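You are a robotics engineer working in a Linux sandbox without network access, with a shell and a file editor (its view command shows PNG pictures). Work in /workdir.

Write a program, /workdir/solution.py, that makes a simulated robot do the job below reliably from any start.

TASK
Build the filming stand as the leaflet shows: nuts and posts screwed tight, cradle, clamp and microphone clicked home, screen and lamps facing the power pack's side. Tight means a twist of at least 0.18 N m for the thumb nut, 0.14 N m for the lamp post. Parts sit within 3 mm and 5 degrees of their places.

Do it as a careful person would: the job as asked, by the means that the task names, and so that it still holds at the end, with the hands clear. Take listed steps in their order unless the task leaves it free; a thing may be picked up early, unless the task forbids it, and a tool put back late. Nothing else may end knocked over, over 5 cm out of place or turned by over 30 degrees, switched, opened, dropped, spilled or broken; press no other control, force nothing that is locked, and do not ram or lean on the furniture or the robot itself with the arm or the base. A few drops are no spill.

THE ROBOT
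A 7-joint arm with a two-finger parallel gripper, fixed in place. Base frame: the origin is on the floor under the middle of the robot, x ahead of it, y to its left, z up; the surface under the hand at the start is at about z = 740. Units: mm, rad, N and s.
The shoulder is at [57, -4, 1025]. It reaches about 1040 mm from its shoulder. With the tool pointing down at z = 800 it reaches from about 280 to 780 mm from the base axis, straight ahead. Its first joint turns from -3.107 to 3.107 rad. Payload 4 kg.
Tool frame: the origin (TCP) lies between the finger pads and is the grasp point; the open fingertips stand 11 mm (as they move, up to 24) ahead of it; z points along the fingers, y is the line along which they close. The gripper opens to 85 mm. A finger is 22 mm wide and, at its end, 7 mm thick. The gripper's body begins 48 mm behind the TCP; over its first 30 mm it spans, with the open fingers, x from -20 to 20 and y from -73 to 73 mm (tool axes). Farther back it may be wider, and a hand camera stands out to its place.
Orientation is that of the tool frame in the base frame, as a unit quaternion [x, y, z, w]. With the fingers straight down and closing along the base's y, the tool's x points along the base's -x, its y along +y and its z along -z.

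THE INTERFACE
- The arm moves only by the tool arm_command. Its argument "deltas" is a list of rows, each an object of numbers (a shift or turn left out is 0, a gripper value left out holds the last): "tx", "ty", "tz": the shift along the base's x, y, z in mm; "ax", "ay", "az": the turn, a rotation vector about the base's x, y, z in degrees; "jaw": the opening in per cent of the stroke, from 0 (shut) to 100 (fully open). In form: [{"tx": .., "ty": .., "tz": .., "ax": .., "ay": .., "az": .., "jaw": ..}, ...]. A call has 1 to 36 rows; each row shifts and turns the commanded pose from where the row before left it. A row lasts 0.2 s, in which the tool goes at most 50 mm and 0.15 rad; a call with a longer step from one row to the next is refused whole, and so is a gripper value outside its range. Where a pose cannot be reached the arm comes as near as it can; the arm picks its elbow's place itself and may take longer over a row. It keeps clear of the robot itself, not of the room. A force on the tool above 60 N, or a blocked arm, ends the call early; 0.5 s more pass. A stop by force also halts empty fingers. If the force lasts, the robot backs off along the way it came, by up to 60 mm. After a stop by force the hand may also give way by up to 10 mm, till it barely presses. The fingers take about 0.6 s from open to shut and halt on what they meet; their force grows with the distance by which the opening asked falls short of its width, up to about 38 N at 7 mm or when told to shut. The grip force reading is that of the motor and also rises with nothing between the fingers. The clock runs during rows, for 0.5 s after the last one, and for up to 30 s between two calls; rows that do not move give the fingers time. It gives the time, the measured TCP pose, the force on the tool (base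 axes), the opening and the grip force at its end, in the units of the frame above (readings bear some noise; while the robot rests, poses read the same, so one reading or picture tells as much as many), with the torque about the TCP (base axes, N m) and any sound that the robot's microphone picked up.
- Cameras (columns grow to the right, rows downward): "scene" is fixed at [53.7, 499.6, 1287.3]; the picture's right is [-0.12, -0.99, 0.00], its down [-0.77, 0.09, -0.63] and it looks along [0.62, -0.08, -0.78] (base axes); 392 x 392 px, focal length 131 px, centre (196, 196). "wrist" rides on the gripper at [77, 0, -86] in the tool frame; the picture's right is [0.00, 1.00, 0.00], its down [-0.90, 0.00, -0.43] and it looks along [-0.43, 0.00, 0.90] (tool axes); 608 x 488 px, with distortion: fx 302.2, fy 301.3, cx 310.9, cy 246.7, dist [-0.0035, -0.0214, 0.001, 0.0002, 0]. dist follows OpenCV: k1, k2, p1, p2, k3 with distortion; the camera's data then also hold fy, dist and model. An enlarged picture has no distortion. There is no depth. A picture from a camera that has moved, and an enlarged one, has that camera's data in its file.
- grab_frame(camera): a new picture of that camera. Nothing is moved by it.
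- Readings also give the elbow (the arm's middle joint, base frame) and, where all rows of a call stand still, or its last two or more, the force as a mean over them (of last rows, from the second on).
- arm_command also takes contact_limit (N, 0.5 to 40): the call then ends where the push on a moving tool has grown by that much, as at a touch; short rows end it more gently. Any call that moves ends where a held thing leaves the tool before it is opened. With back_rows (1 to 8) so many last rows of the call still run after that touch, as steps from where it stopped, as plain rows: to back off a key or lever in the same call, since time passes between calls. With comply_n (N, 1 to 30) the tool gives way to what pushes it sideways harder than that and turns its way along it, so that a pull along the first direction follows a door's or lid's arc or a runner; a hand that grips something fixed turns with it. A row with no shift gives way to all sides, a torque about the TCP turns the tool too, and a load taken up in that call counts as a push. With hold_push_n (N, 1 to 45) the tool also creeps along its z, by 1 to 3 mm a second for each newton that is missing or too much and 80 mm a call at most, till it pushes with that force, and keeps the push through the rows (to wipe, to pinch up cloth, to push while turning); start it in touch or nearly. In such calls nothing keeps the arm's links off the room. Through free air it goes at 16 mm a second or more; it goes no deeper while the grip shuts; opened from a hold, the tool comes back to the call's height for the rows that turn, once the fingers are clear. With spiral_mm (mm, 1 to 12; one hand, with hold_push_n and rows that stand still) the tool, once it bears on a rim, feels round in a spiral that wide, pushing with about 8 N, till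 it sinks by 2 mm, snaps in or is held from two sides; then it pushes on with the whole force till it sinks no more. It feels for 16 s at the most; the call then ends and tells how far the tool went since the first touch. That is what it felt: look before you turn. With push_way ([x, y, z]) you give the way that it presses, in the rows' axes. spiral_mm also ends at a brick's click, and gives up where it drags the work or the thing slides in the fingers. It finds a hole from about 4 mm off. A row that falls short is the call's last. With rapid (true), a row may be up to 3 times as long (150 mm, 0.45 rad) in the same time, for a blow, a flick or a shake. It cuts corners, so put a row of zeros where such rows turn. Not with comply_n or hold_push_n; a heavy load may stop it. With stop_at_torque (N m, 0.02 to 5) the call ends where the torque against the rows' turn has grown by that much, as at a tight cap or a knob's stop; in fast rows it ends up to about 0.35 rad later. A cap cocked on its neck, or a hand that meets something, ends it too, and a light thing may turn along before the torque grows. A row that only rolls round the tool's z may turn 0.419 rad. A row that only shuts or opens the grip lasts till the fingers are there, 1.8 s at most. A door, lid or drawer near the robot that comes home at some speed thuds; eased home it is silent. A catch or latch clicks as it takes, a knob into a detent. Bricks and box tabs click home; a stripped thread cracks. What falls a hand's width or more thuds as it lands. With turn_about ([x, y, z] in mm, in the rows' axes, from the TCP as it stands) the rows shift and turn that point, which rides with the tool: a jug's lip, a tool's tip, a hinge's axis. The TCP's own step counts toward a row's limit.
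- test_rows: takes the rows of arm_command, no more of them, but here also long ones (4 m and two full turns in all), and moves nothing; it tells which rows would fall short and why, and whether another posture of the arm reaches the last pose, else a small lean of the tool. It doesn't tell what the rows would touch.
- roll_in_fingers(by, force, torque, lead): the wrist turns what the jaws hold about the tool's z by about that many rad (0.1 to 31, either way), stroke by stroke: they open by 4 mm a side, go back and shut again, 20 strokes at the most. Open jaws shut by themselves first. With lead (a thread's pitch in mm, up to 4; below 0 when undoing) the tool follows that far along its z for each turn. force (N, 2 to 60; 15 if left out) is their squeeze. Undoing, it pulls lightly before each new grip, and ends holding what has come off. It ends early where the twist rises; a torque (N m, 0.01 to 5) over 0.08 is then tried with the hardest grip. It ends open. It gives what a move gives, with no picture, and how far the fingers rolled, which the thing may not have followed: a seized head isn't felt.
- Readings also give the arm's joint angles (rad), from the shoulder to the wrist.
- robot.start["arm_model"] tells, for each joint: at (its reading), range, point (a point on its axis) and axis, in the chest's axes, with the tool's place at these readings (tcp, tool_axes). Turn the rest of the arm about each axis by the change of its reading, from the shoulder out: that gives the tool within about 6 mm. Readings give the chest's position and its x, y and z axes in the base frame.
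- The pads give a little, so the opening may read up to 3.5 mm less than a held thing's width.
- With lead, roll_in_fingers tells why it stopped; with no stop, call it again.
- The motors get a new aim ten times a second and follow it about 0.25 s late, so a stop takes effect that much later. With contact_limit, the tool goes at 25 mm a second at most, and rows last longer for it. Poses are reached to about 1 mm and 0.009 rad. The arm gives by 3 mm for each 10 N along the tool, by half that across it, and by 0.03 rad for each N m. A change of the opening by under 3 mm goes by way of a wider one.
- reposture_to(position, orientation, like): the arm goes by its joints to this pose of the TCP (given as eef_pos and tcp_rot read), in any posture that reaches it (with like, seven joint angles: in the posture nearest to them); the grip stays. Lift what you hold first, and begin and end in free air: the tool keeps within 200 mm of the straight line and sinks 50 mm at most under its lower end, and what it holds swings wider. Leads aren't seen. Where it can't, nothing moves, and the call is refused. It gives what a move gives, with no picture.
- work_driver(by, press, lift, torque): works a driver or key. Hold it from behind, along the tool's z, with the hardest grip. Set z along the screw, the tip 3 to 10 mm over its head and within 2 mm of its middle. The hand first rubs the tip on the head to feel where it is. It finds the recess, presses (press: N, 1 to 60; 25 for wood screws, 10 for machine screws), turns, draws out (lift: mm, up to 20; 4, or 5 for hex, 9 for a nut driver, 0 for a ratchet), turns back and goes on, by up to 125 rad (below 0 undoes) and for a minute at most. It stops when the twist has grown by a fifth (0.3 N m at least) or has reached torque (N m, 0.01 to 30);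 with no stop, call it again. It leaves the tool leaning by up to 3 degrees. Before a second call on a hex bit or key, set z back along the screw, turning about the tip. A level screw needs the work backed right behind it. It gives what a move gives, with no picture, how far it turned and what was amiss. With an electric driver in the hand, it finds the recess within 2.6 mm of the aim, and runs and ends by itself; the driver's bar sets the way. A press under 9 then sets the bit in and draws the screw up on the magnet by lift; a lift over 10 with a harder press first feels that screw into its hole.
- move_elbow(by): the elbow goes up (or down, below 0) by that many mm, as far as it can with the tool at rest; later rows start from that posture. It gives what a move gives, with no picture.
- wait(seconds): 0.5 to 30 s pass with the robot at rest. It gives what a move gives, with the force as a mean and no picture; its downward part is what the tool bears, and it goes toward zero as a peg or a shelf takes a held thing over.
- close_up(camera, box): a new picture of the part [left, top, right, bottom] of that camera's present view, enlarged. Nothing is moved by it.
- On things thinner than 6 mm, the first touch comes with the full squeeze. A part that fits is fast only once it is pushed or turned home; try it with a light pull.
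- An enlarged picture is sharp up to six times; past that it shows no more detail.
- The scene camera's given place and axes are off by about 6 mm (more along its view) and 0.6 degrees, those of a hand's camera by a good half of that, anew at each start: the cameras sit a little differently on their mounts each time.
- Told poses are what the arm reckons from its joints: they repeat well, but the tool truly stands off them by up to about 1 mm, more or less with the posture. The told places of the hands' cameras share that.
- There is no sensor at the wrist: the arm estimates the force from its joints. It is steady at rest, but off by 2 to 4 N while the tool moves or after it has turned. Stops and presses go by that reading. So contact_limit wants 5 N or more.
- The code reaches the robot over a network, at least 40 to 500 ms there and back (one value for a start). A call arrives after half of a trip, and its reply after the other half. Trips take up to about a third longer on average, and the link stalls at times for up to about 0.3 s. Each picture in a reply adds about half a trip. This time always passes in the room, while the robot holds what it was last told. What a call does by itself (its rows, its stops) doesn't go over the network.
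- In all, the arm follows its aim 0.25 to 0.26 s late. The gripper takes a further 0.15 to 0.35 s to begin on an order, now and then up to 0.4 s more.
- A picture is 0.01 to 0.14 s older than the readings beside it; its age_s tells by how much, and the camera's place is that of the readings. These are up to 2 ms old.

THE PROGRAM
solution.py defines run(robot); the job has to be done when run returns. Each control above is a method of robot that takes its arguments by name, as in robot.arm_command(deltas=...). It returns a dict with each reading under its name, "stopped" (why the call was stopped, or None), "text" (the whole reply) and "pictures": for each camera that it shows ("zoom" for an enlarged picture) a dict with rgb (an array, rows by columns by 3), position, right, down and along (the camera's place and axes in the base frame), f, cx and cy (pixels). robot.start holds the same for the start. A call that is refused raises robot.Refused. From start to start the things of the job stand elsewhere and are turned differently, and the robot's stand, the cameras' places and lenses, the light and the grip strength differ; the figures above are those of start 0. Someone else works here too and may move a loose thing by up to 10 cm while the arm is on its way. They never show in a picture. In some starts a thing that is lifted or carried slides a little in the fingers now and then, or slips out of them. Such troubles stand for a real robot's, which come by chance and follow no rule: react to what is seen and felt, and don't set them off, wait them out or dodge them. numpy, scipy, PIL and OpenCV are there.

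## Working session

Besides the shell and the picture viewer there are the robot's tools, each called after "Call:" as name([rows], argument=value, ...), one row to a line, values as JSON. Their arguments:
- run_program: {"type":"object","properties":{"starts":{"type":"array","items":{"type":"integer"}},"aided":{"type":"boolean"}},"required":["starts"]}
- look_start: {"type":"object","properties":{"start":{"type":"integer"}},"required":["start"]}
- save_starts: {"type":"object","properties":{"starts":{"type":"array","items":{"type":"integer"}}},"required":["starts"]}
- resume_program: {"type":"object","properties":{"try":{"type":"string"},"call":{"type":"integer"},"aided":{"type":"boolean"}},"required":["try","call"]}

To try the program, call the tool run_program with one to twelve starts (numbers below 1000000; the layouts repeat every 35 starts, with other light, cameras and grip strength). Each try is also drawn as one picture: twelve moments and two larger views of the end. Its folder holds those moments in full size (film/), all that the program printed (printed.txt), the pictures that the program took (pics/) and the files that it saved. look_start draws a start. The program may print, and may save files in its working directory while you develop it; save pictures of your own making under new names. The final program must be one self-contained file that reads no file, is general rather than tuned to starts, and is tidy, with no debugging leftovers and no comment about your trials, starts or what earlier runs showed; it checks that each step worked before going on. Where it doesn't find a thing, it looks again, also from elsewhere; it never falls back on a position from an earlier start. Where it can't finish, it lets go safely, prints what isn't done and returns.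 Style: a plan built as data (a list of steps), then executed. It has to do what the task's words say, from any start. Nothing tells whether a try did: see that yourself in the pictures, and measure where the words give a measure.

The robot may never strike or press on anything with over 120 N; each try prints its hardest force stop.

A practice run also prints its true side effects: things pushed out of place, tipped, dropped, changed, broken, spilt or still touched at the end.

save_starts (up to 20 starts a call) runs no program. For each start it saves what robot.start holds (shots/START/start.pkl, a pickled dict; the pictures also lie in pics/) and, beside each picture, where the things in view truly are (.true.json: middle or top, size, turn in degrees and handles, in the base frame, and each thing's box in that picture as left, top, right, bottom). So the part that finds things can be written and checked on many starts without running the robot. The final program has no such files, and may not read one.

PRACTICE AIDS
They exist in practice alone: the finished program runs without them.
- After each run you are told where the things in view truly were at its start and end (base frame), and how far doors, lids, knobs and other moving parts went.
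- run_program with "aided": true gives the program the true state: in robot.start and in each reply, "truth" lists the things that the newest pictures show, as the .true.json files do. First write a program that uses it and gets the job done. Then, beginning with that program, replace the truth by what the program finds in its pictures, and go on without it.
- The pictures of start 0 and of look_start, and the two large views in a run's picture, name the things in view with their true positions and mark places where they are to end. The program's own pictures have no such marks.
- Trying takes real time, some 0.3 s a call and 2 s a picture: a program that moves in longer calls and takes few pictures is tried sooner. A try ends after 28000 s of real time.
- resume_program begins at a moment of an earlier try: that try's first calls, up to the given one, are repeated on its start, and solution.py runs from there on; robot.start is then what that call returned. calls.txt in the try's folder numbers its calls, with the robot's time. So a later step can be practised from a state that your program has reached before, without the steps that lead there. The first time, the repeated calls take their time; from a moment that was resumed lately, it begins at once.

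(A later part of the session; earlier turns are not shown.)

```bash
cd /workdir; ls; ls dev src; wc -l src/*; cat dev/lg.sh
```

```text
dev
ls_truth.py
pics
runs
shots
solution.py
src
start0
dev:
base.py
base2.py
build.py
drops.py
dv.py
dv2.py
ed.py
feet.pkl
final_021.py
fit0.pkl
found.pkl
hooks.py
lg.sh
lib.py
mkstate.py
mont.py
mounts.pkl
par.py
phones.py
pp.py
sn.py
spread.py
src_010
src_013
src_015
src_016
src_018
src_020b
src_021
st.py
st2.py
st3.py
state_021_start167.pkl
state_021_start196.pkl
surveys.py
t1.py
t10.py
t11.py
t12.py
t13.py
t14.py
t15.py
t16.py
t17.py
t18.py
t19.py
t2.py
t20.py
t21.py
t22.py
t23.py
t24.py
t25.py
t26.py
t27.py
t28.py
t29.py
t3.py
t30.py
t31.py
t32.py
t33.py
t34.py
t35.py
t36.py
t37.py
t4.py
t5.py
t6.py
t7.py
t8.py
t9.py
tl.py
x_drop.py
x_elbow.py
x_one.py
x_screw.py
x_screw2.py
x_slip.py
x_slip2.py

src:
a_geometry.py
b_models.py
c_vision.py
d_arm.py
e_scene.py
f_builder.py
g_plan.py
   210 src/a_geometry.py
   236 src/b_models.py
   489 src/c_vision.py
   216 src/d_arm.py
   312 src/e_scene.py
   850 src/f_builder.py
    37 src/g_plan.py
  2350 total
#!/bin/bash
# lg.sh RUN PATTERN [width]
grep -E "$2" /workdir/runs/$1/log.txt | sed -E "s/(\| )?joints allow a turn about the tool's z of: \[[^]]*\]//; s/ +/ /g; s/; the commanded pose now lies on the row's line, as far along as the tool got//; s/the force on the tool changed by as much as was asked/force/; s/mean force: \[[^]]*\]//; s/\(the readings are from after the stop\)//g; s/the commanded pose is now the measured one//g" | cut -c1-${3:-260}
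```

```bash
cd /workdir; dev/lg.sh 027_start212 'STEP|TROUBLE|elbow|travel|NOTE|INDUCED|grasp cost' 170 | tail -60
```

```text
[351 914] elbow [392. -13. 150.] [ 25. 70. -45. 39. 62. 98. 35.]
[352 915] elbow [396. 21. 141.] [ 30. 71. -39. 36. 63. 101. 15.]
[353 916] elbow [401. 45. 120.] [ 34. 74. -35. 32. 63. 102. 2.]
[354 917] elbow [405. 45. 104.] [ 34. 76. -34. 34. 63. 99. -1.]
[354 917] travel [628.7 287. 807.4 47.3 143.2] rows 1 19 None 
[360 925] elbow [394. 37. 142.] [ 31. 71. -35. 37. 63. 101. 2.]
[361 926] elbow [359. -24. 220.] [ 22. 59. -41. 60. 63. 85. -15.]
[362 927] elbow [303. -82. 280.] [ 11. 49. -43. 87. 72. 58. -39.]
[363 929] elbow [ 266. -115. 305.] [ 2. 44. -41. 109. 109. 36. -85.]
[364 930] elbow [ 276. -256. 188.] [ -17. 64. -62. 122. 154. 56. -111.]
[366 934] elbow [ 296. -276. 116.] [ -18. 75. -54. 124. 175. 63. -122.]
[368 936] elbow [ 283. -310. 32.] [ -22. 86. -63. 123. 175. 65. -107.]
[369 937] travel [625.9 252.1 799.3 30. 115.2] rows 4 15 None 
[374 946] elbow [ 245. -339. -49.] [-29. 98. -79. 131. 166. 73. -85.]
[376 950] elbow [ 241. -155. 308.] [ -8. 43. -41. 114. 130. 22. -112.]
[378 953] elbow [253. 33. 334.] [ 33. 37. 16. 87. 159. -38. -161.]
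[379 955] elbow [336. 38. 250.] [ 32. 53. 22. 44. 163. -85. -173.]
[380 956] elbow [336. 37. 250.] [ 32. 53. 22. 44. 163. -85. -173.]
[380 956] travel [647.7 264.7 937.1 24.2 180. ] rows 3 10 None 
[381 956] grasp cost 0.10 ((0, 0, 33), 22.2, 42.2, array([ 24.22, 644.54, -239.13, -173.72, 0. , 0. ]), array([ 0. , 0. , 18.5]), True)
[382 959] travel [647.8 264.5 827.9 30.5 180. ] rows 1 4 None 
[388 969] travel [326.3 521.2 881.1 60.1 179.8] rows 4 11 None 
[431 1075] STEP cradle
[432 1077] travel [253.3 633.8 940.4 133. 180. ] rows 1 5 None 
[433 1077] grasp cost 1.09 ((0, 0, 2.5), 22, 42, array([ 73.06, 661.93, -248.32, -114.65, -0. , -0. ]), array([ 0., 0., 33.]), True)
[434 1080] travel [252.8 633.2 818.7 138.4 180. ] rows 1 4 None 
[442 1092] INDUCED cradle 1 5 15 [252.2 632.7 912.3 138.8 179.7]
[442 1092] TROUBLE the cradle has slipped out
[445 1098] travel [ 411. 396.4 1035.1 108.5 180. ] rows 1 9 None 
[448 1103] travel [ 411. 396.4 1035.1 -11.5 180. ] rows 1 17 it fell short F[6.0, 2.1, -1.4] T[-0.1, 0.99, -0.25] w85.0 g0.1  [ 410.6 395.2 1034.7 8.8 179.9]
[450 1105] travel [ 411. 396.4 1035.1 -11.5 180. ] rows 1 4 it fell short F[6.1, 1.5, -2.2] T[0.05, 0.97, -0.2] w85.0 g0.1  [ 410.6 394.7 1034.3 8.4 179.8]
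[450 1105] TROUBLE the arm stopped on its way (it fell short)
[454 1112] travel [ 411. 396.4 1035.1 108.5 180. ] rows 1 14 None 
[457 1117] travel [ 411. 396.4 1035.1 -11.5 180. ] rows 1 17 it fell short F[4.6, 3.2, -1.6] T[-0.18, 0.74, -0.23] w85.0 g0.1  [ 411.7 395.5 1035.3 9.1 180. ]
[459 1119] travel [ 411. 396.4 1035.1 -11.5 180. ] rows 1 4 it fell short F[6.2, 3.7, -1.5] T[-0.27, 1.0, -0.22] w85.0 g0.1  [ 411.5 394.5 1035.3 8.6 179.9]
[459 1119] TROUBLE the arm stopped on its way (it fell short)
[463 1126] travel [ 411. 396.4 1035.1 108.5 180. ] rows 1 14 None 
[466 1130] travel [ 411. 396.4 1035.1 -11.5 180. ] rows 1 17 it fell short F[4.6, 2.3, -3.0] T[0.0, 0.58, -0.18] w85.0 g0.0  [ 410.9 396.8 1034.3 8.9 179.8]
[468 1133] travel [ 411. 396.4 1035.1 -11.5 180. ] rows 1 4 it fell short F[6.4, 3.1, -3.7] T[-0.11, 1.0, -0.16] w85.0 g0.1  [ 410.7 395.7 1033.6 8.6 179.7]
[468 1133] TROUBLE the arm stopped on its way (it fell short)
[472 1139] travel [ 411. 396.4 1035.1 108.5 180. ] rows 1 14 None 
[475 1144] travel [ 411. 396.4 1035.1 -11.5 180. ] rows 1 17 it fell short F[4.6, 3.3, -2.8] T[-0.25, 0.73, -0.36] w85.0 g0.1  [ 411.5 395.3 1034.6 8.8 179.8]
[477 1146] travel [ 411. 396.4 1035.1 -11.5 180. ] rows 1 4 it fell short F[4.7, 3.2, -2.4] T[-0.22, 0.71, -0.33] w85.0 g0.1  [ 411.5 395.3 1034.5 8.8 179.8]
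[477 1146] TROUBLE the arm stopped on its way (it fell short)
[481 1153] travel [ 411. 396.4 1035.1 108.5 180. ] rows 1 14 None 
[484 1158] travel [ 411. 396.4 1035.1 -11.5 180. ] rows 1 17 it fell short F[5.5, 2.4, -3.1] T[-0.1, 0.98, -0.18] w85.0 g0.1  [ 411.4 395.5 1035.3 8.8 179.9]
[486 1160] travel [ 411. 396.4 1035.1 -11.5 180. ] rows 1 4 it fell short F[5.2, 2.4, -2.7] T[-0.08, 0.96, -0.27] w85.0 g0.0  [ 411. 394.3 1035.4 8.8 179.9]
[486 1160] TROUBLE the arm stopped on its way (it fell short)
[490 1167] travel [ 411. 396.4 1035.1 108.5 180. ] rows 1 14 None 
[493 1172] travel [ 411. 396.4 1035.1 -11.5 180. ] rows 1 17 it fell short F[5.2, 1.6, -1.6] T[0.0, 0.76, -0.26] w85.0 g0.0  [ 410.7 395.7 1034.4 9.1 179.7]
[495 1174] travel [ 411. 396.4 1035.1 -11.5 180. ] rows 1 4 it fell short F[4.7, 2.9, -1.0] T[-0.2, 0.78, -0.18] w85.0 g0.1  [ 410.4 394.8 1034.4 8.6 179.7]
[495 1174] TROUBLE the arm stopped on its way (it fell short)
[499 1181] travel [ 411. 396.4 1035.1 108.5 180. ] rows 1 14 None 
[502 1186] travel [ 411. 396.4 1035.1 -11.5 180. ] rows 1 17 it fell short F[5.2, 0.6, -2.7] T[0.16, 0.89, -0.23] w85.0 g0.0  [ 411.1 395.7 1034.7 8.7 179.9]
[504 1188] travel [ 411. 396.4 1035.1 -11.5 180. ] rows 1 4 it fell short F[5.4, 1.1, -2.3] T[0.09, 0.92, -0.23] w85.0 g0.0  [ 411. 394.8 1034.7 8.7 179.9]
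[504 1188] TROUBLE the arm stopped on its way (it fell short)
[508 1195] travel [ 411. 396.4 1035.1 108.5 180. ] rows 1 14 None 
[511 1200] travel [ 411. 396.4 1035.1 -11.5 180. ] rows 1 17 it fell short F[5.4, 1.7, -2.5] T[0.05, 0.77, -0.21] w85.0 g0.1  [ 410.9 395.5 1034.1 8.9 179.8]
[513 1202] travel [ 411. 396.4 1035.1 -11.5 180. ] rows 1 4 it fell short F[4.4, 1.5, -2.4] T[0.1, 0.63, -0.22] w85.0 g0.1  [ 410.3 394.6 1034. 8.9 179.8]
[513 1202] TROUBLE the arm stopped on its way (it fell short)
```

```bash
cd /workdir; cat src/d_arm.py
```

```text
# ---------------------------------------------------------------- the arm

SHOULDER = np.array([60.0, 0.0, 1025.0])
UPPER_ARM, FOREARM, HAND_LENGTH = 421.0, 314.5, 310.0
FULL_OPENING = 85.2
LONGEST_ROW = (44.0, 7.8)  # its shift and its turn
FELL_SHORT = "it fell short"


class Trouble(Exception):
    """Something did not go as meant."""


class Impasse(Trouble):
    """A trouble that trying again won't mend."""


def bearing(point):
    return heading(point - SHOULDER)


def pointing_down(yaw):
    """The tool's orientation with the fingers straight down and the camera looking toward this heading."""
    return turn(z=yaw) @ turn(y=180)


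def polar(pose, roll_near=-180.0):
    """A tool pose as bearing, distance, height, roll and two leans, all as the shoulder has them."""
    local = turn(z=-bearing(pose[:3, 3])) @ shift(*-SHOULDER) @ pose
    lean = rotation_vector(turn_onto(-UP, local[:3, 2]))
    roll = heading(-(turn(*-lean) @ local)[:3, 0])
    return np.array([bearing(pose[:3, 3]), local[0, 3], local[2, 3], roll_near + wrapped(roll - roll_near), *lean[:2]])


def from_polar(values):
    around, out, height, roll, sideways, forward = values
    return shift(*SHOULDER) @ turn(z=around) @ shift(out, 0, height) @ turn(sideways, forward) @ pointing_down(roll)


def wrist_of(pose):
    return carry(pose, [0, 0, -HAND_LENGTH]) - SHOULDER


def reachable(pose, stretch=727.0):
    """Whether the arm can take the pose with its joints in range and its elbow up, clear of the room.

    The elbow swings out with a sideways lean of the tool, the more so where that leans away from the robot too.
    """
    wrist, (roll, sideways, forward) = wrist_of(pose), polar(pose)[3:]
    span = length(wrist)
    if not (258 < span < stretch and length(wrist[:2]) > 120):
        return False
    if abs(roll + 180) + 0.7 * abs(sideways) > 165 or abs(sideways) > max(15, 50 + forward):
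        return False
    bend = (span ** 2 + FOREARM ** 2 - UPPER_ARM ** 2) / (2 * span * FOREARM)
    dip = np.arcsin(wrist[2] / span) - np.arccos(min(bend, 1))
    forearm = np.r_[wrist[:2] / length(wrist[:2]) * np.cos(dip), np.sin(dip)]
    return angle_between(forearm, pose[:3, 2]) < 112


def drawn_in(pose, stretch=727.0):
    """The pose, shifted toward the shoulder as far as the arm's length wants."""
    wrist = wrist_of(pose)
    excess = max(0.0, 1 - np.sqrt(max(stretch ** 2 - wrist[2] ** 2, 1.0)) / length(wrist[:2]))
    return shift(*-excess * wrist[:2]) @ pose


def pointing_at(point, distance, roll):
    """A tool pose that points at the point from this far, as upright as the arm's reach allows."""
    for lean in sorted(range(-55, 31, 5), key=abs):
        pose = shift(*point) @ turn(z=bearing(point)) @ turn(y=lean) @ pointing_down(roll) @ shift(z=-distance)
        if reachable(pose, 715):
            return pose
    return None


def straight(start, goal, step):
    """Poses from start (not among them) to goal, at most step mm apart."""
    change = difference(goal, start)
    count = int(max(length(change[:3]) / step, length(change[3:]) / min(8.0, step))) + 1
    origin = shift(*start[:3, 3])
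    return [origin @ nudge(change * i / count) @ inverse(origin) @ start for i in range(1, count + 1)]


class Arm:
    """The robot, moved by tool poses."""

    def __init__(self, robot):
        self.robot = robot
        self.mount = Mount()
        self.lens = robot.start["pictures"]["wrist"]
        self.reply = robot.start
        self.offset = camera_pose(self.lens) @ inverse(CAMERA_IN_TOOL)[:, 3] - [*robot.start["eef_pos"], 1]
        self.pose = self.measured()
        self.heard = ""

    @property
    def opening(self):
        return self.reply["gripper_width"]

    def measured(self):
        pose = shift(*(self.reply["eef_pos"] + self.offset[:3]))
        pose[:3, :3] = Rotation.from_quat(self.reply["tcp_rot"]).as_matrix()
        return pose

    def ask(self, control, **arguments):
        try:
            return getattr(self.robot, control)(**arguments)
        except self.robot.Refused as refusal:
            raise Trouble(f"the robot refused: {refusal}") from refusal

    def call(self, control, **arguments):
        self.reply = self.ask(control, **arguments)
        self.pose = self.measured()
        self.heard += self.reply["text"]
        return self.reply

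    def pause(self):
        self.call("wait", seconds=0.5)

    def is_at(self, pose):
        miss = difference(self.measured(), pose)
        return length(miss[:3]) < 6 and length(miss[3:]) < 3

    def keep_elbow_up(self):
        """Raises an elbow that has swung out sideways as the tool tilted."""
        elbow = carry(turn(z=-bearing(self.pose[:3, 3])), self.reply["elbow"] - SHOULDER)
        log("   elbow", elbow.round(), np.degrees(self.reply["joint angles"]).round())  #dev
        if abs(elbow[1]) > 130:
            with suppress(Trouble):
                self.call("move_elbow", by=200)

    def follow(self, poses, opening=None, opening_row=0, **options):
        """Leads the tool through the poses, one a row. Tells why it stopped short, if it did."""
        leans = [angle_between(pose[:3, 2], -UP) for pose in (self.pose, poses[-1])]
        tilting = max(leans) > 20 and angle_between(self.pose[:3, 2], poses[-1][:3, 2]) > 5
        size = 3 if tilting else 36
        for first in range(0, len(poses), size):
            chunk = poses[first:first + size]
            rows = [dict(zip(("tx", "ty", "tz", "ax", "ay", "az"), difference(pose, before).round(4).tolist()))
                    for before, pose in zip([self.pose, *chunk], chunk)]
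            if opening is not None and first <= opening_row < first + size:
                rows[opening_row - first]["jaw"] = float(np.clip(100 * opening / FULL_OPENING, 0, 100))
            if self.call("arm_command", deltas=rows, **options)["stopped"]:
                return self.reply["stopped"]
            if tilting:
                self.keep_elbow_up()
            if "hold_push_n" not in options:
                if not self.is_at(chunk[-1]):
                    self.pause()
                if not self.is_at(chunk[-1]):
                    return FELL_SHORT
                self.pose = chunk[-1]
        return None

    def move(self, goal, step=20.0, **options):
        return self.follow(straight(self.pose, goal, step), **options)

    def stay(self, rows=1, **options):
        return self.follow([self.pose] * rows, **options)

    def ease(self, goal, force=9.0):
        """Goes gently to the goal and tells whether it got there; a first stop may be just a push letting up."""
        return any(not self.move(goal, 5, contact_limit=force) for _ in range(2))

    def skim(self, depth, spare=0.0):
        """Feels for the table within depth below the fingertips, and stays a hair and spare above it."""
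        self.move(shift(z=-depth) @ self.pose, 1, contact_limit=5)
        self.move(shift(z=spare + 0.5) @ self.pose)

    def roll(self, angle, advance, **options):
        """Turns the tool about its own axis while it advances along it."""
        shares = np.linspace(0, 1, int(abs(angle) / 23) + 2)[1:]
        return self.follow([self.pose @ turn(z=angle * s) @ shift(z=advance * s) for s in shares], **options)

    def unfold(self):
        """Brings an arm that is bent over backward into the usual posture, with its first joint toward the tool."""
        joints, around = self.reply["joint angles"], bearing(self.pose[:3, 3])
        if min(joints[1::2]) < 0 and abs(wrapped(np.degrees(joints[0]) - around)) > 60 or min(joints[3::2]) < 0:
            pose = shift(*self.pose[:3, 3]) @ shift(z=60) @ pointing_down(around - 90)
            self.call("reposture_to", position=pose[:3, 3].tolist(),
                      orientation=Rotation.from_matrix(pose[:3, :3]).as_quat().tolist(),
                      like=[float(np.radians(around)), 0.3, 0, 1.4, 0, 1.4, 1.6])

    def swing(self, start, goal):
        """Poses on a bow about the shoulder from start (not among them) to goal."""
        first, last = polar(start, np.degrees(self.reply["joint angles"][6]) - 180), polar(goal)
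        count = 1
        while True:
            poses = [drawn_in(from_polar(values)) for values in np.linspace(first, last, count + 1)]
            steps = np.array([difference(b, a) for a, b in zip(poses, poses[1:])])
            excess = (np.linalg.norm(steps.reshape(-1, 2, 3), axis=2) / LONGEST_ROW).max()
            if excess <= 1:
                return poses[1:]
            count = int(count * excess) + 1

    def picture(self, points=None, margin=6.0):
        """A view of these points and margin mm around them; with none, of all that is ahead of the fingers."""
        size = np.array(self.lens["rgb"].shape[1::-1])
        frame = size * [[0.15, 0], [0.87, 0.72]]
        if points is not None:
            local = carry(inverse(self.pose @ CAMERA_IN_TOOL @ self.mount.pose), points)
            scale = self.lens["f"] / np.maximum(local[:, 2:], 30)
            pixels = local[:, :2] * scale + [self.lens["cx"], self.lens["cy"]]
            low, high = np.clip([(pixels - margin * scale).min(axis=0), (pixels + margin * scale).max(axis=0)], 0, size)
            half = size * max(((high - low) / size).max(), 0.2) / 2
            middle = np.clip((low + high) / 2, half, size - half)
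            frame = np.array([middle - half, middle + half])
        reply = self.ask("close_up", camera="wrist", box=frame.round().astype(int).ravel().tolist())
        view = View(reply["pictures"]["zoom"], self.mount, self.opening)
        log("   picture: pose off by", difference(view.tool, self.pose))  #dev
        self.pose = view.tool
        self.offset[:3] += 0.2 * (view.tool[:3, 3] - self.reply["eef_pos"] - self.offset[:3])
        return view
```

```bash
cd /workdir; sed -n 1,430p src/f_builder.py
```

```text
# ---------------------------------------------------------------- grasps

STANDOFF = 42.0
HEADROOM = 160 * UP
ASIDES = [0 * UP] + [span * turn(z=angle)[:3, 0] for span in (15, 40, 75) for angle in range(0, 360, 45)]
ALL_LEANS = range(-70, 71, 5)


@dataclass
class Grasp:
    """hold is the tool's pose in the part's frame; the hand comes from standoff behind it and leaves by way_out.

    The part goes from the pose origin to the pose goal; with a direct grasp that is its seat.
    """
    grip: Grip
    hold: np.ndarray
    opening: float
    standoff: float
    way_out: list
    origin: np.ndarray
    goal: np.ndarray
    direct: bool


def suited(goals, hold):
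    """Those of the goals at which the hand, holding the part so, comes from above."""
    tools = goals @ hold
    return goals[(tools[:, 2, 2] < -0.4) & (np.abs(tools[:, 2, 1]) < 0.35)]


def grasp_poses(part, grips, leans, floor, goals):
    """Tool poses at which the fingers close on the part, each with its cost and its grip, the cheapest first."""
    options = []
    for grip in grips:
        for closing in np.array(grip.ways) @ part.pose[:3, :3].T:
            level = pointing_down(heading(closing) - 90)
            upright = shift(*carry(part.pose, grip.point)) @ turn_onto(level[:3, 1], closing) @ level
            awkward = grip.cost + abs(polar(upright)[3] + 180) / 60 + 100 * abs(closing[2])
            for lean in leans if abs(closing[2]) < 0.75 else ():
                leaned = upright @ turn(y=lean)
                ends = suited(goals, inverse(part.pose) @ leaned) @ inverse(part.pose) @ leaned
                tried = sum(np.abs(np.diag(inverse(bad) @ leaned)).min() > 0.93 for bad in part.bad_grasps)
                slant = max(abs(lean), np.degrees(np.arccos(min(-ends[:, 2, 2].min(initial=0), 1))) - 10)
                cost = awkward + 40 * tried + slant
                options += [(cost + 6 * abs(cant) + 2 * (grip.depth - depth), grip, leaned, cant, depth)
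                            for cant in ((0, -4, 4, -8, 8) if len(leans) > 1 else (0,))
                            for depth in (grip.depth, grip.depth / 2, 0.5, -2.5) if len(ends)
                            if depth * np.cos(np.radians(lean)) + PAD.high[0] * np.sin(np.radians(abs(lean))) > 1.5]
    for cost, grip, leaned, cant, depth in sorted(options, key=lambda option: option[0]):
        pose = leaned @ turn(x=cant) @ shift(z=depth - fingertip(grip.width))
        rise = max(0.0, floor + min(2.0, 0.6 * (leaned[2, 3] - floor) - 1.1) - lowest(hand(pose, grip.width)))
        pose = shift(z=rise) @ pose
        aside, _, ahead = carry(inverse(pose), leaned[:3, 3])
        if abs(aside) < PAD.high[0] + 1 and ahead < fingertip(grip.width) + 3 and reachable(pose):
            yield cost, grip, pose


def squared(hold, grip):
    """The hold, once the pads have drawn the part into their middle and laid it flat against themselves."""
    closing = max(grip.ways, key=lambda way: way @ hold[:3, 1])
    hold = shift(*grip.point) @ turn_onto(hold[:3, 1], closing) @ inverse(shift(*grip.point)) @ hold
    return hold @ shift(y=carry(inverse(hold), grip.point)[1])


def access(pose, opening, others):
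    """From how far behind the pose the hand, this far open, can come along its fingers; None if from nowhere."""
    bodies = hand(pose, opening)
    for standoff in (STANDOFF, 2 * STANDOFF) if is_clear(bodies, others) else ():
        back = -standoff * pose[:3, 2]
        if reachable(shift(*back) @ pose, 760) and passes(bodies, [back, back + HEADROOM], others):
            return standoff
    return None


def choose_goal(scene, hold, grip, goals, others):
    """The handiest of the goals at which a part in this hold can be put down and let go, or None."""
    def awkwardness(end):
        snags = sum(length(wrist_of(end) - wrist_of(snag)) < 100 for snag in scene.snags)
        roll = wrapped(heading(end[:3, 1]) + 80 - bearing(end[:3, 3]))
        return 300 * (abs(end[2, 1]) + snags) + abs(roll) + 6 * abs(polar(end)[4])

    for goal in sorted(suited(goals, hold), key=lambda goal: awkwardness(goal @ hold)):
        end = goal @ hold
        shut = hand(end, grip.width)
        if (lowest(shut) > scene.level - 1.5 and reachable(end) and reachable(shift(z=70) @ end, 760)
                and is_clear(shut, others) and access(end, grip.width + 10, others) == STANDOFF
                and passes(shut, [HEADROOM], others)):
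            return goal
    return None


def choose_grasp(scene, part, goals, leans, rise, direct):
    """The best grasp that is free both where the part is and at one of the goals, or None.

    The part has to go up by rise before it can go aside, out from under what overhangs it.
    """
    pile = [part, *scene.riders(part)]
    own = [thing.body for thing in pile]
    all_others, others = (sorted(scene.bodies(*pile, apart), key=lambda body: gap(own, [body], 60))
                          for apart in (None, part.holder))
    ways = [[up * UP, up * UP + aside, HEADROOM + aside] for aside in ASIDES for up in {rise, max(rise, 8)}]
    ways = [way for way in ways if passes(own, way, others)]
    grips = [grip for grip in part.kind.grips if ways and (grip.cost < MAKESHIFT or not direct)]
    floor = lowest(own) if not part.holder and scene.level < lowest(own) < scene.level + 3 else scene.level
    best, least = None, np.inf
    for cost, grip, pose in grasp_poses(part, grips, leans, floor, np.array(goals)):
        if cost >= least:
            break
        hold = inverse(part.pose) @ pose
        if not (is_clear(hand(pose, grip.width), all_others) and is_clear(hand(pose, grip.width + 7), others)
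                and is_clear(hand(part.pose @ squared(hold, grip), grip.width + 5), own, 1.5)):
            continue
        tightness, spare = min((2 * (12 - gap(hand(pose, grip.width + spare), others, 12)) + (20 - spare) / 2, spare)
                               for spare in (7, 20))
        if cost + tightness >= least:
            continue
        opening = min(grip.width + spare, FULL_OPENING)
        goal = choose_goal(scene, squared(hold, grip), grip, np.array(goals), all_others)
        standoff = None if goal is None else access(pose, opening, others)
        for up, aside, away in ways if standoff else ():
            total = cost + tightness + length(aside - up) / 2
            if (total < least and reachable(shift(*aside[:2], 20) @ pose, 729)
                    and passes(hand(pose, grip.width), [up, aside, away], others)):
                way_out = [up, aside, aside + 18 * UP] if length(aside - up) else [(rise + 18) * UP]
                best, least = Grasp(grip, hold, opening, standoff, way_out, part.pose, goal, direct), total
    if len(leans) != len(ALL_LEANS[::3]): log("  grasp cost", least, best and (best.grip.point, best.grip.width, best.opening, polar(part.pose @ best.hold), best.way_out[-1], direct))  #dev
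    return best


def fitting_grasp(scene, part, seats, rise):
    """The best grasp that takes the part straight to one of its seats, or None."""
    if not part.kind.can_stand:
        return choose_grasp(scene, part, seats, ALL_LEANS, rise, True)
    if part.pose[2, 2] > (0.999 if part.kind.threaded else 0.98):
        return choose_grasp(scene, part, seats, [0] if part.kind.threaded else ALL_LEANS[4:-4], rise, True)
    return None


def choose_regrasp(scene, part, seats, rise):
    """A grasp to set the part down in a free place, so that the fewest grasps lead on to its seats; or None."""
    kind = part.kind
    rests = scene.rests(part, [turn(z=scene.front + yaw) @ stance
                               for stance in kind.stances for yaw in range(0, 360, 30)])
    without = copy(scene)
    without.things = [thing for thing in scene.things if thing is not part]

    def is_ready(rest):
        if kind.can_stand:
            return rest[2, 2] > 0.9
        return not seats or fitting_grasp(without, Thing(kind, rest), seats, 0.5)

    goals = []
    for _ in range(3):
        good = [choose_grasp(without, Thing(kind, rest), goals, ALL_LEANS[::3], 0.5, False) if goals else is_ready(rest)
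                for rest in rests]
        goals = [rest @ twin for rest, fits in zip(rests, good) if fits for twin in kind.twins]
        rests = [rest for rest, fits in zip(rests, good) if not fits]
        grasp = goals and choose_grasp(scene, part, goals, ALL_LEANS, rise, False)
        if grasp:
            return grasp
    return None


def shove_poses(part, way, floor):
    """Tool poses with the shut fingertips just behind the part, from which they would push it along this way."""
    across = np.cross(UP, way) * part.kind.shape.radius / 5
    for aside, lean, rise, side in product((0, 1, -1), (0, 20, -20, 40, -40), (0.5, 7, 13), (90, -90, 0, 180)):
        behind_tips = shift(np.sign(lean) * PAD.high[0] / 2, 0, -fingertip(0))
        tips = pointing_down(heading(way) + side) @ turn(y=lean) @ behind_tips
        pose = shift(*(part.middle + aside * across)[:2], floor + rise - lowest(hand(tips, 0))) @ tips
        if reachable(pose, 760) and floor + rise < part.middle[2] + 1:
            poses = (shift(*-back * way) @ pose for back in range(12, 200, 4))
            yield from islice((pose for pose in poses if is_clear(hand(pose, 0), [part.body], 3)), 1)


def choose_shove(scene, part):
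    """The tool pose from which, and the offset by which, a part that can't be grasped is best pushed into the open."""
    others = sorted(scene.bodies(part), key=lambda body: gap([part.body], [body], 60))

    def moved(offsets):
        return [(part.kind.shape, shift(*offset) @ part.pose) for offset in offsets]

    def drawback(offset):
        room = min(gap(moved([offset, offset + 40 * UP]), others, 35), scene.inland(part.middle + offset) + 25)
        return max(length((part.middle + offset - SHOULDER)[:2]) - 650, 0) / 4 + abs(length(offset) - 70) / 15 - room

    offsets = [span * turn(z=angle)[:3, 0] for span in (30, 60, 95, 130) for angle in range(0, 360, 10)]
    offsets = [offset for offset in offsets if is_clear(moved(np.linspace(0, offset, 9)[1:] + 3 * UP), others, -1.5)]
    for offset in sorted(offsets, key=drawback) if not part.holder else ():
        for pose in shove_poses(part, offset / length(offset), max(lowest([part.body]), scene.level)):
            if (reachable(pose) and reachable(shift(*offset) @ pose) and access(pose, 0, others) == STANDOFF
                    and passes(hand(pose, 0), [offset], others)
                    and access(shift(*offset) @ pose, 0, others) == STANDOFF):
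                return pose, offset
    raise Trouble(f"the {part.kind.name} can't be grasped where it is")


# ---------------------------------------------------------------- the work

PITCH = 1.25


@dataclass
class Step:
    """A part goes onto the thing named base, with its origin at seat in that thing's frame.

    depth: how far it goes in from the first touch; locked: a later part holds it down; tippy: its base sits loosely;
    thread: how much of the depth is screwed; twist: what makes it tight (N m).
    """
    name: str
    kind: str
    base: str
    seat: tuple
    depth: float
    click: bool = False
    locked: bool = False
    tippy: bool = False
    thread: float = 0.0
    twist: float = 0.0

    @property
    def fast(self):
        return self.click or self.thread > 0


class Builder:
    def __init__(self, robot, plan):
        self.plan = plan
        self.arm = Arm(robot)
        self.scene = Scene()
        self.built = {}
        self.held = None
        self.grasp = None
        self.in_hand = None

    # ------------------------------------------------------------ getting about

    def load(self, pose, *openings):
        """The bodies that ride with the tool at this pose, with room for the part to slide."""
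        part = [(self.held.kind.shape, shift(z=-sag) @ pose @ self.in_hand) for sag in (0, 10) if self.held]
        return hand(pose, self.arm.opening, *openings) + part

    def obstacles(self):
        return self.scene.bodies(*([self.held, *self.scene.riders(self.held)] if self.held else []))

    def route(self, goal, *openings):
        """Poses that lead up, clear of all that is known, and those that lead across and down to the goal."""
        arm, others = self.arm, self.obstacles()
        for height in range(70, 400, 15):
            start, end = (drawn_in(shift(z=max(0.0, self.scene.level + height - lowest(self.load(pose)))) @ pose)
                          for pose in (arm.pose, goal))
            across = arm.swing(start, end)
            if all(gap(self.load(pose, *openings), others, 14) >= 14 for pose in [start, *across]):
                return straight(arm.pose, start, 25), across + straight(end, goal, 25)
        raise Trouble("there is no free way")

    def travel(self, goal, opening=None):
        """Goes to the goal, and sets the fingers' opening once they are in free air."""
        for _ in range(2):
            up, onward = self.route(goal, opening or self.arm.opening)
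            stopped = self.arm.follow(up + onward, opening, len(up) - 1)
            log("  travel", brief(goal), "rows", len(up), len(onward), stopped, state(self.arm) if stopped else "", brief(self.arm.pose) if stopped else "")  #dev
            self.feel_part()
            if stopped != FELL_SHORT or length(self.arm.reply["force"]) > 8:
                break
        if stopped:
            self.scene.snags.append(goal)
            raise Trouble(f"the arm stopped on its way ({stopped})")

    def look_at(self, point, distance, roll=None):
        """A wide view of the point from above, with the tool rolled as nearly as it can be."""
        wish = polar(self.arm.pose)[3] if roll is None else wrapped(roll + 180) - 180
        for roll in sorted(range(-340, -19, 20), key=lambda r: abs(r - wish)):
            for farther in (0, 40, 80):
                pose = pointing_at(point, distance + farther, roll)
                if pose is not None and gap(self.load(pose, FULL_OPENING), self.obstacles()) >= 25:
                    self.travel(pose, None if self.held else FULL_OPENING)
                    return self.arm.picture()
        raise Trouble("a place is out of sight")

    # ------------------------------------------------------------ finding things

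    def work_places(self):
        """Points near the red cross bar, which shows from afar; the foot stands beside it."""
        arm, level = self.arm, self.scene.level
        under_hand = np.array([*arm.pose[:2, 3], level])
        strips = [strip for picture in arm.robot.start["pictures"].values()
                  for strip in red_strips(View(picture, Mount(), FULL_OPENING), level)[:1]]
        for strip in strips:
            yield strip - 110 * turn(z=bearing(strip))[:3, 0]
        for roll in (-30, -130, -230, -330):
            strips += red_strips(self.look_at(under_hand, 400, roll), level)[:1]
        for strip in (*strips[::-1], under_hand):
            for aside in (0, -50, 50):
                yield strip - 150 * turn(z=bearing(strip) + aside)[:3, 0]

    def find_foot(self):
        for place in self.work_places():
            if 280 < length((place - SHOULDER)[:2]) < 800:
                self.scene.scan([alone("foot")], [self.look_at(place, 310, -70)], place, 260)
                for foot in self.scene.named("foot"):
                    if self.calibrate_on(foot):
                        self.built["foot"] = foot
                        foot.fitted = True
                        return
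                    self.scene.forget(foot)
        raise Trouble("the foot is nowhere to be seen")

    def calibrate_on(self, foot):
        """Learns how the camera sits, from the finger pads and from the foot seen all round."""
        arm, views, sightings = self.arm, [], []
        for roll in (-80, -180, -280):
            views.append(self.look_at(foot.pose[:3, 3], 190, roll))
            if roll != -180:
                view = arm.picture(np.vstack([carry(pose, PAD.corners) for _, pose in views[-1].fingers]))
                links = [(LINKS, pose) for _, pose in view.fingers]
                sightings += [(PAD, pose, [view], (0.1, 0.1, 0.2, 0, 0, 0), links) for _, pose in view.fingers]
        trials = []
        for rise in (0, -7, 7, -14, 14):
            arm.mount.pose, pose = np.eye(4), shift(z=rise) @ foot.pose
            for reach, spread, pads in ((8, 0, []), (8, 0, []), (4, 3, sightings), (2, 3, sightings)):
                pose = calibrate(arm.mount, [(FOOT, pose, views, (8, 8, spread, 0, 0, 3), ()), *pads], reach)[0]
            pad_hits = [Trace(view, PAD, at, 0.8, links).hits().mean() for _, at, (view,), _, links in sightings]
            match = min(np.mean([edge_match(FOOT, pose, view)[0] for view in views]), np.mean(pad_hits))
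            trials.append((match, arm.mount.pose, pose))
        match, arm.mount.pose, foot.pose = max(trials, key=lambda trial: trial[0])
        log("mount", difference(arm.mount.pose, np.eye(4)), "foot", brief(foot.pose), match, [round(float(t[0]), 2) for t in trials])  #dev
        if match < 0.5:
            arm.mount.pose = np.eye(4)
            return False
        self.scene.level, self.scene.front = foot.pose[2, 3], heading(foot.pose[:3, 0])
        return True

    def spots(self):
        """Points from above which all the table round the foot is seen."""
        return [carry(self.built["foot"].pose, [sign * x, y, 0])
                for sign, y in ((1, -110), (-1, 150)) for x in (-360, -120, 120, 360)]

    def survey(self):
        """Notes what stands on the table."""
        scene, foot, views = self.scene, self.built["foot"], []
        for spot in self.spots():
            with suppress(Trouble):
                views.append(self.look_at(spot, 300, -330))
        support, pose = spot_leaflet(views, foot.pose)
        log("   found leaflet", support, brief(pose))  #dev
        if support > 550:
            scene.things.append(Thing(KINDS["leaflet"], pose))
        scene.scan(FIXTURES + SINGLES, views, foot.middle, 620)
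        scene.note_ground()

    def seek(self, place, least=0.1):
        """Looks round the place for all that is missing; a glimpse with over least evidence gets a close look."""
        scene, place = self.scene, np.array([*place[:2], self.scene.level + 20])
        views = [self.look_at(place, 270, roll) for roll in (-60, -180, -300)]
        gone = scene.review(views, place, 200)  #dev
        log("  seek", place, [t.kind.name for t in gone], [n for n in KINDS if scene.lacks(n)])  #dev
        scene.review(views, place, 200)
        scene.scan(FIXTURES, views, place, 200)
        for kind in KINDS.values():
            tried = []
            for height in (0, 60):
                if kind.grips and scene.lacks(kind.name):
                    for evidence, part in scene.search(kind, views, place + height * UP, 230, scene.former[kind]):
                        new = not any(kind.is_near(part.pose, pose, 25) for pose in tried)
                        if new and evidence > least + 0.03 * len(tried) and scene.lacks(kind.name):
                            log("   glimpsed", kind.name, evidence, brief(part.pose))  #dev
                            tried.append(part.pose)
                            scene.things.append(part)
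                            scene.pin_down(part, self.look_round(part))

    def find_stand(self):
        """Corrects the pose of the foot with all that is built on it."""
        foot = self.built["foot"]
        views = [self.look_at(foot.middle, 260, roll) for roll in (-120, -240)]
        if self.scene.measure(foot, views, 6, 0.5) < 0.5:
            found = Scene().sightings(FOOT, shift(z=self.scene.level), 360, views, foot.middle, 150)
            score, pose = max(found, key=lambda item: item[0], default=(0, None))
            if score > likeness(*foot.body, views) + 0.1:
                self.scene.place(foot, pose)
        return views

    def look_round(self, thing, distance=85):
        """Close views of a thing from its two broad sides; of an upset one from a third side too."""
        shape = thing.kind.shape
        longest = np.argmax((shape.high - shape.low) * np.linalg.norm(thing.pose[:2, :3], axis=0))
        across = heading(thing.pose[:3, longest]) + 90 - bearing(thing.middle)
        distance, sides = (max(distance, 1.5 * shape.radius), (-15, 90, 195)) if thing.upset else (distance, (0, 180))
        return [self.look_at(thing.middle, distance, across + side) for side in sides]

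    def study(self, part):
        """Measures a part from near by and checks its neighbours. Tells the views, or None if something had moved."""
        scene = self.scene
        views = [self.look_at(part.middle, 170)]
        match, share = scene.match(self.built["foot"], views)
        if share > 0.2 and match < 0.2:
            self.find_stand()
        gone = scene.review(views, part.middle, 140)
        if not gone and part.upset:
            views = self.look_round(part)
            return views if scene.pin_down(part, views) else self.seek(part.middle)
        if not gone and part.kind.two_faced:
            views += self.look_round(part)
            gone = scene.review(views[1:], part.middle, 1)
        if gone:
            log("  GONE", [thing.kind.name for thing in gone])  #dev
            return self.seek(gone[0].middle)
        if part.kind.two_faced and part.holder and not part.on_stand:
            scene.measure(part.holder, views, 3, PLAIN)
        scene.measure(part, views, 1.5, rise=0.5 * (len(views) > 1), tilt=1.0 * (len(views) > 1))
        if part.kind.period == 360:
            scene.tell_front(part, views[1:])
        return views

    def find(self, kind, near):
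        """The loose part of this kind that is nearest to these bodies, with the views in which it was measured."""
        scene = self.scene
        for _ in range(5):
            haunts = [pose[:3, 3] for pose in scene.former[kind][1::-1]]
            spots = sorted(self.spots(), key=lambda spot: sum(length(spot - haunt) for haunt in haunts))
            for least, place in [*product([0.02], haunts), *product([0.1, 0.05], spots)]:
                if not scene.loose(kind.name):
                    with suppress(Trouble):
                        self.seek(place, least)
            if not scene.loose(kind.name):
                raise Impasse(f"no {kind.name} is to be seen")
            part = min(scene.loose(kind.name), key=lambda part: (
                not part.on_stand, len(part.bad_grasps), not part.upset, gap(near, [part.body], 100)))
```

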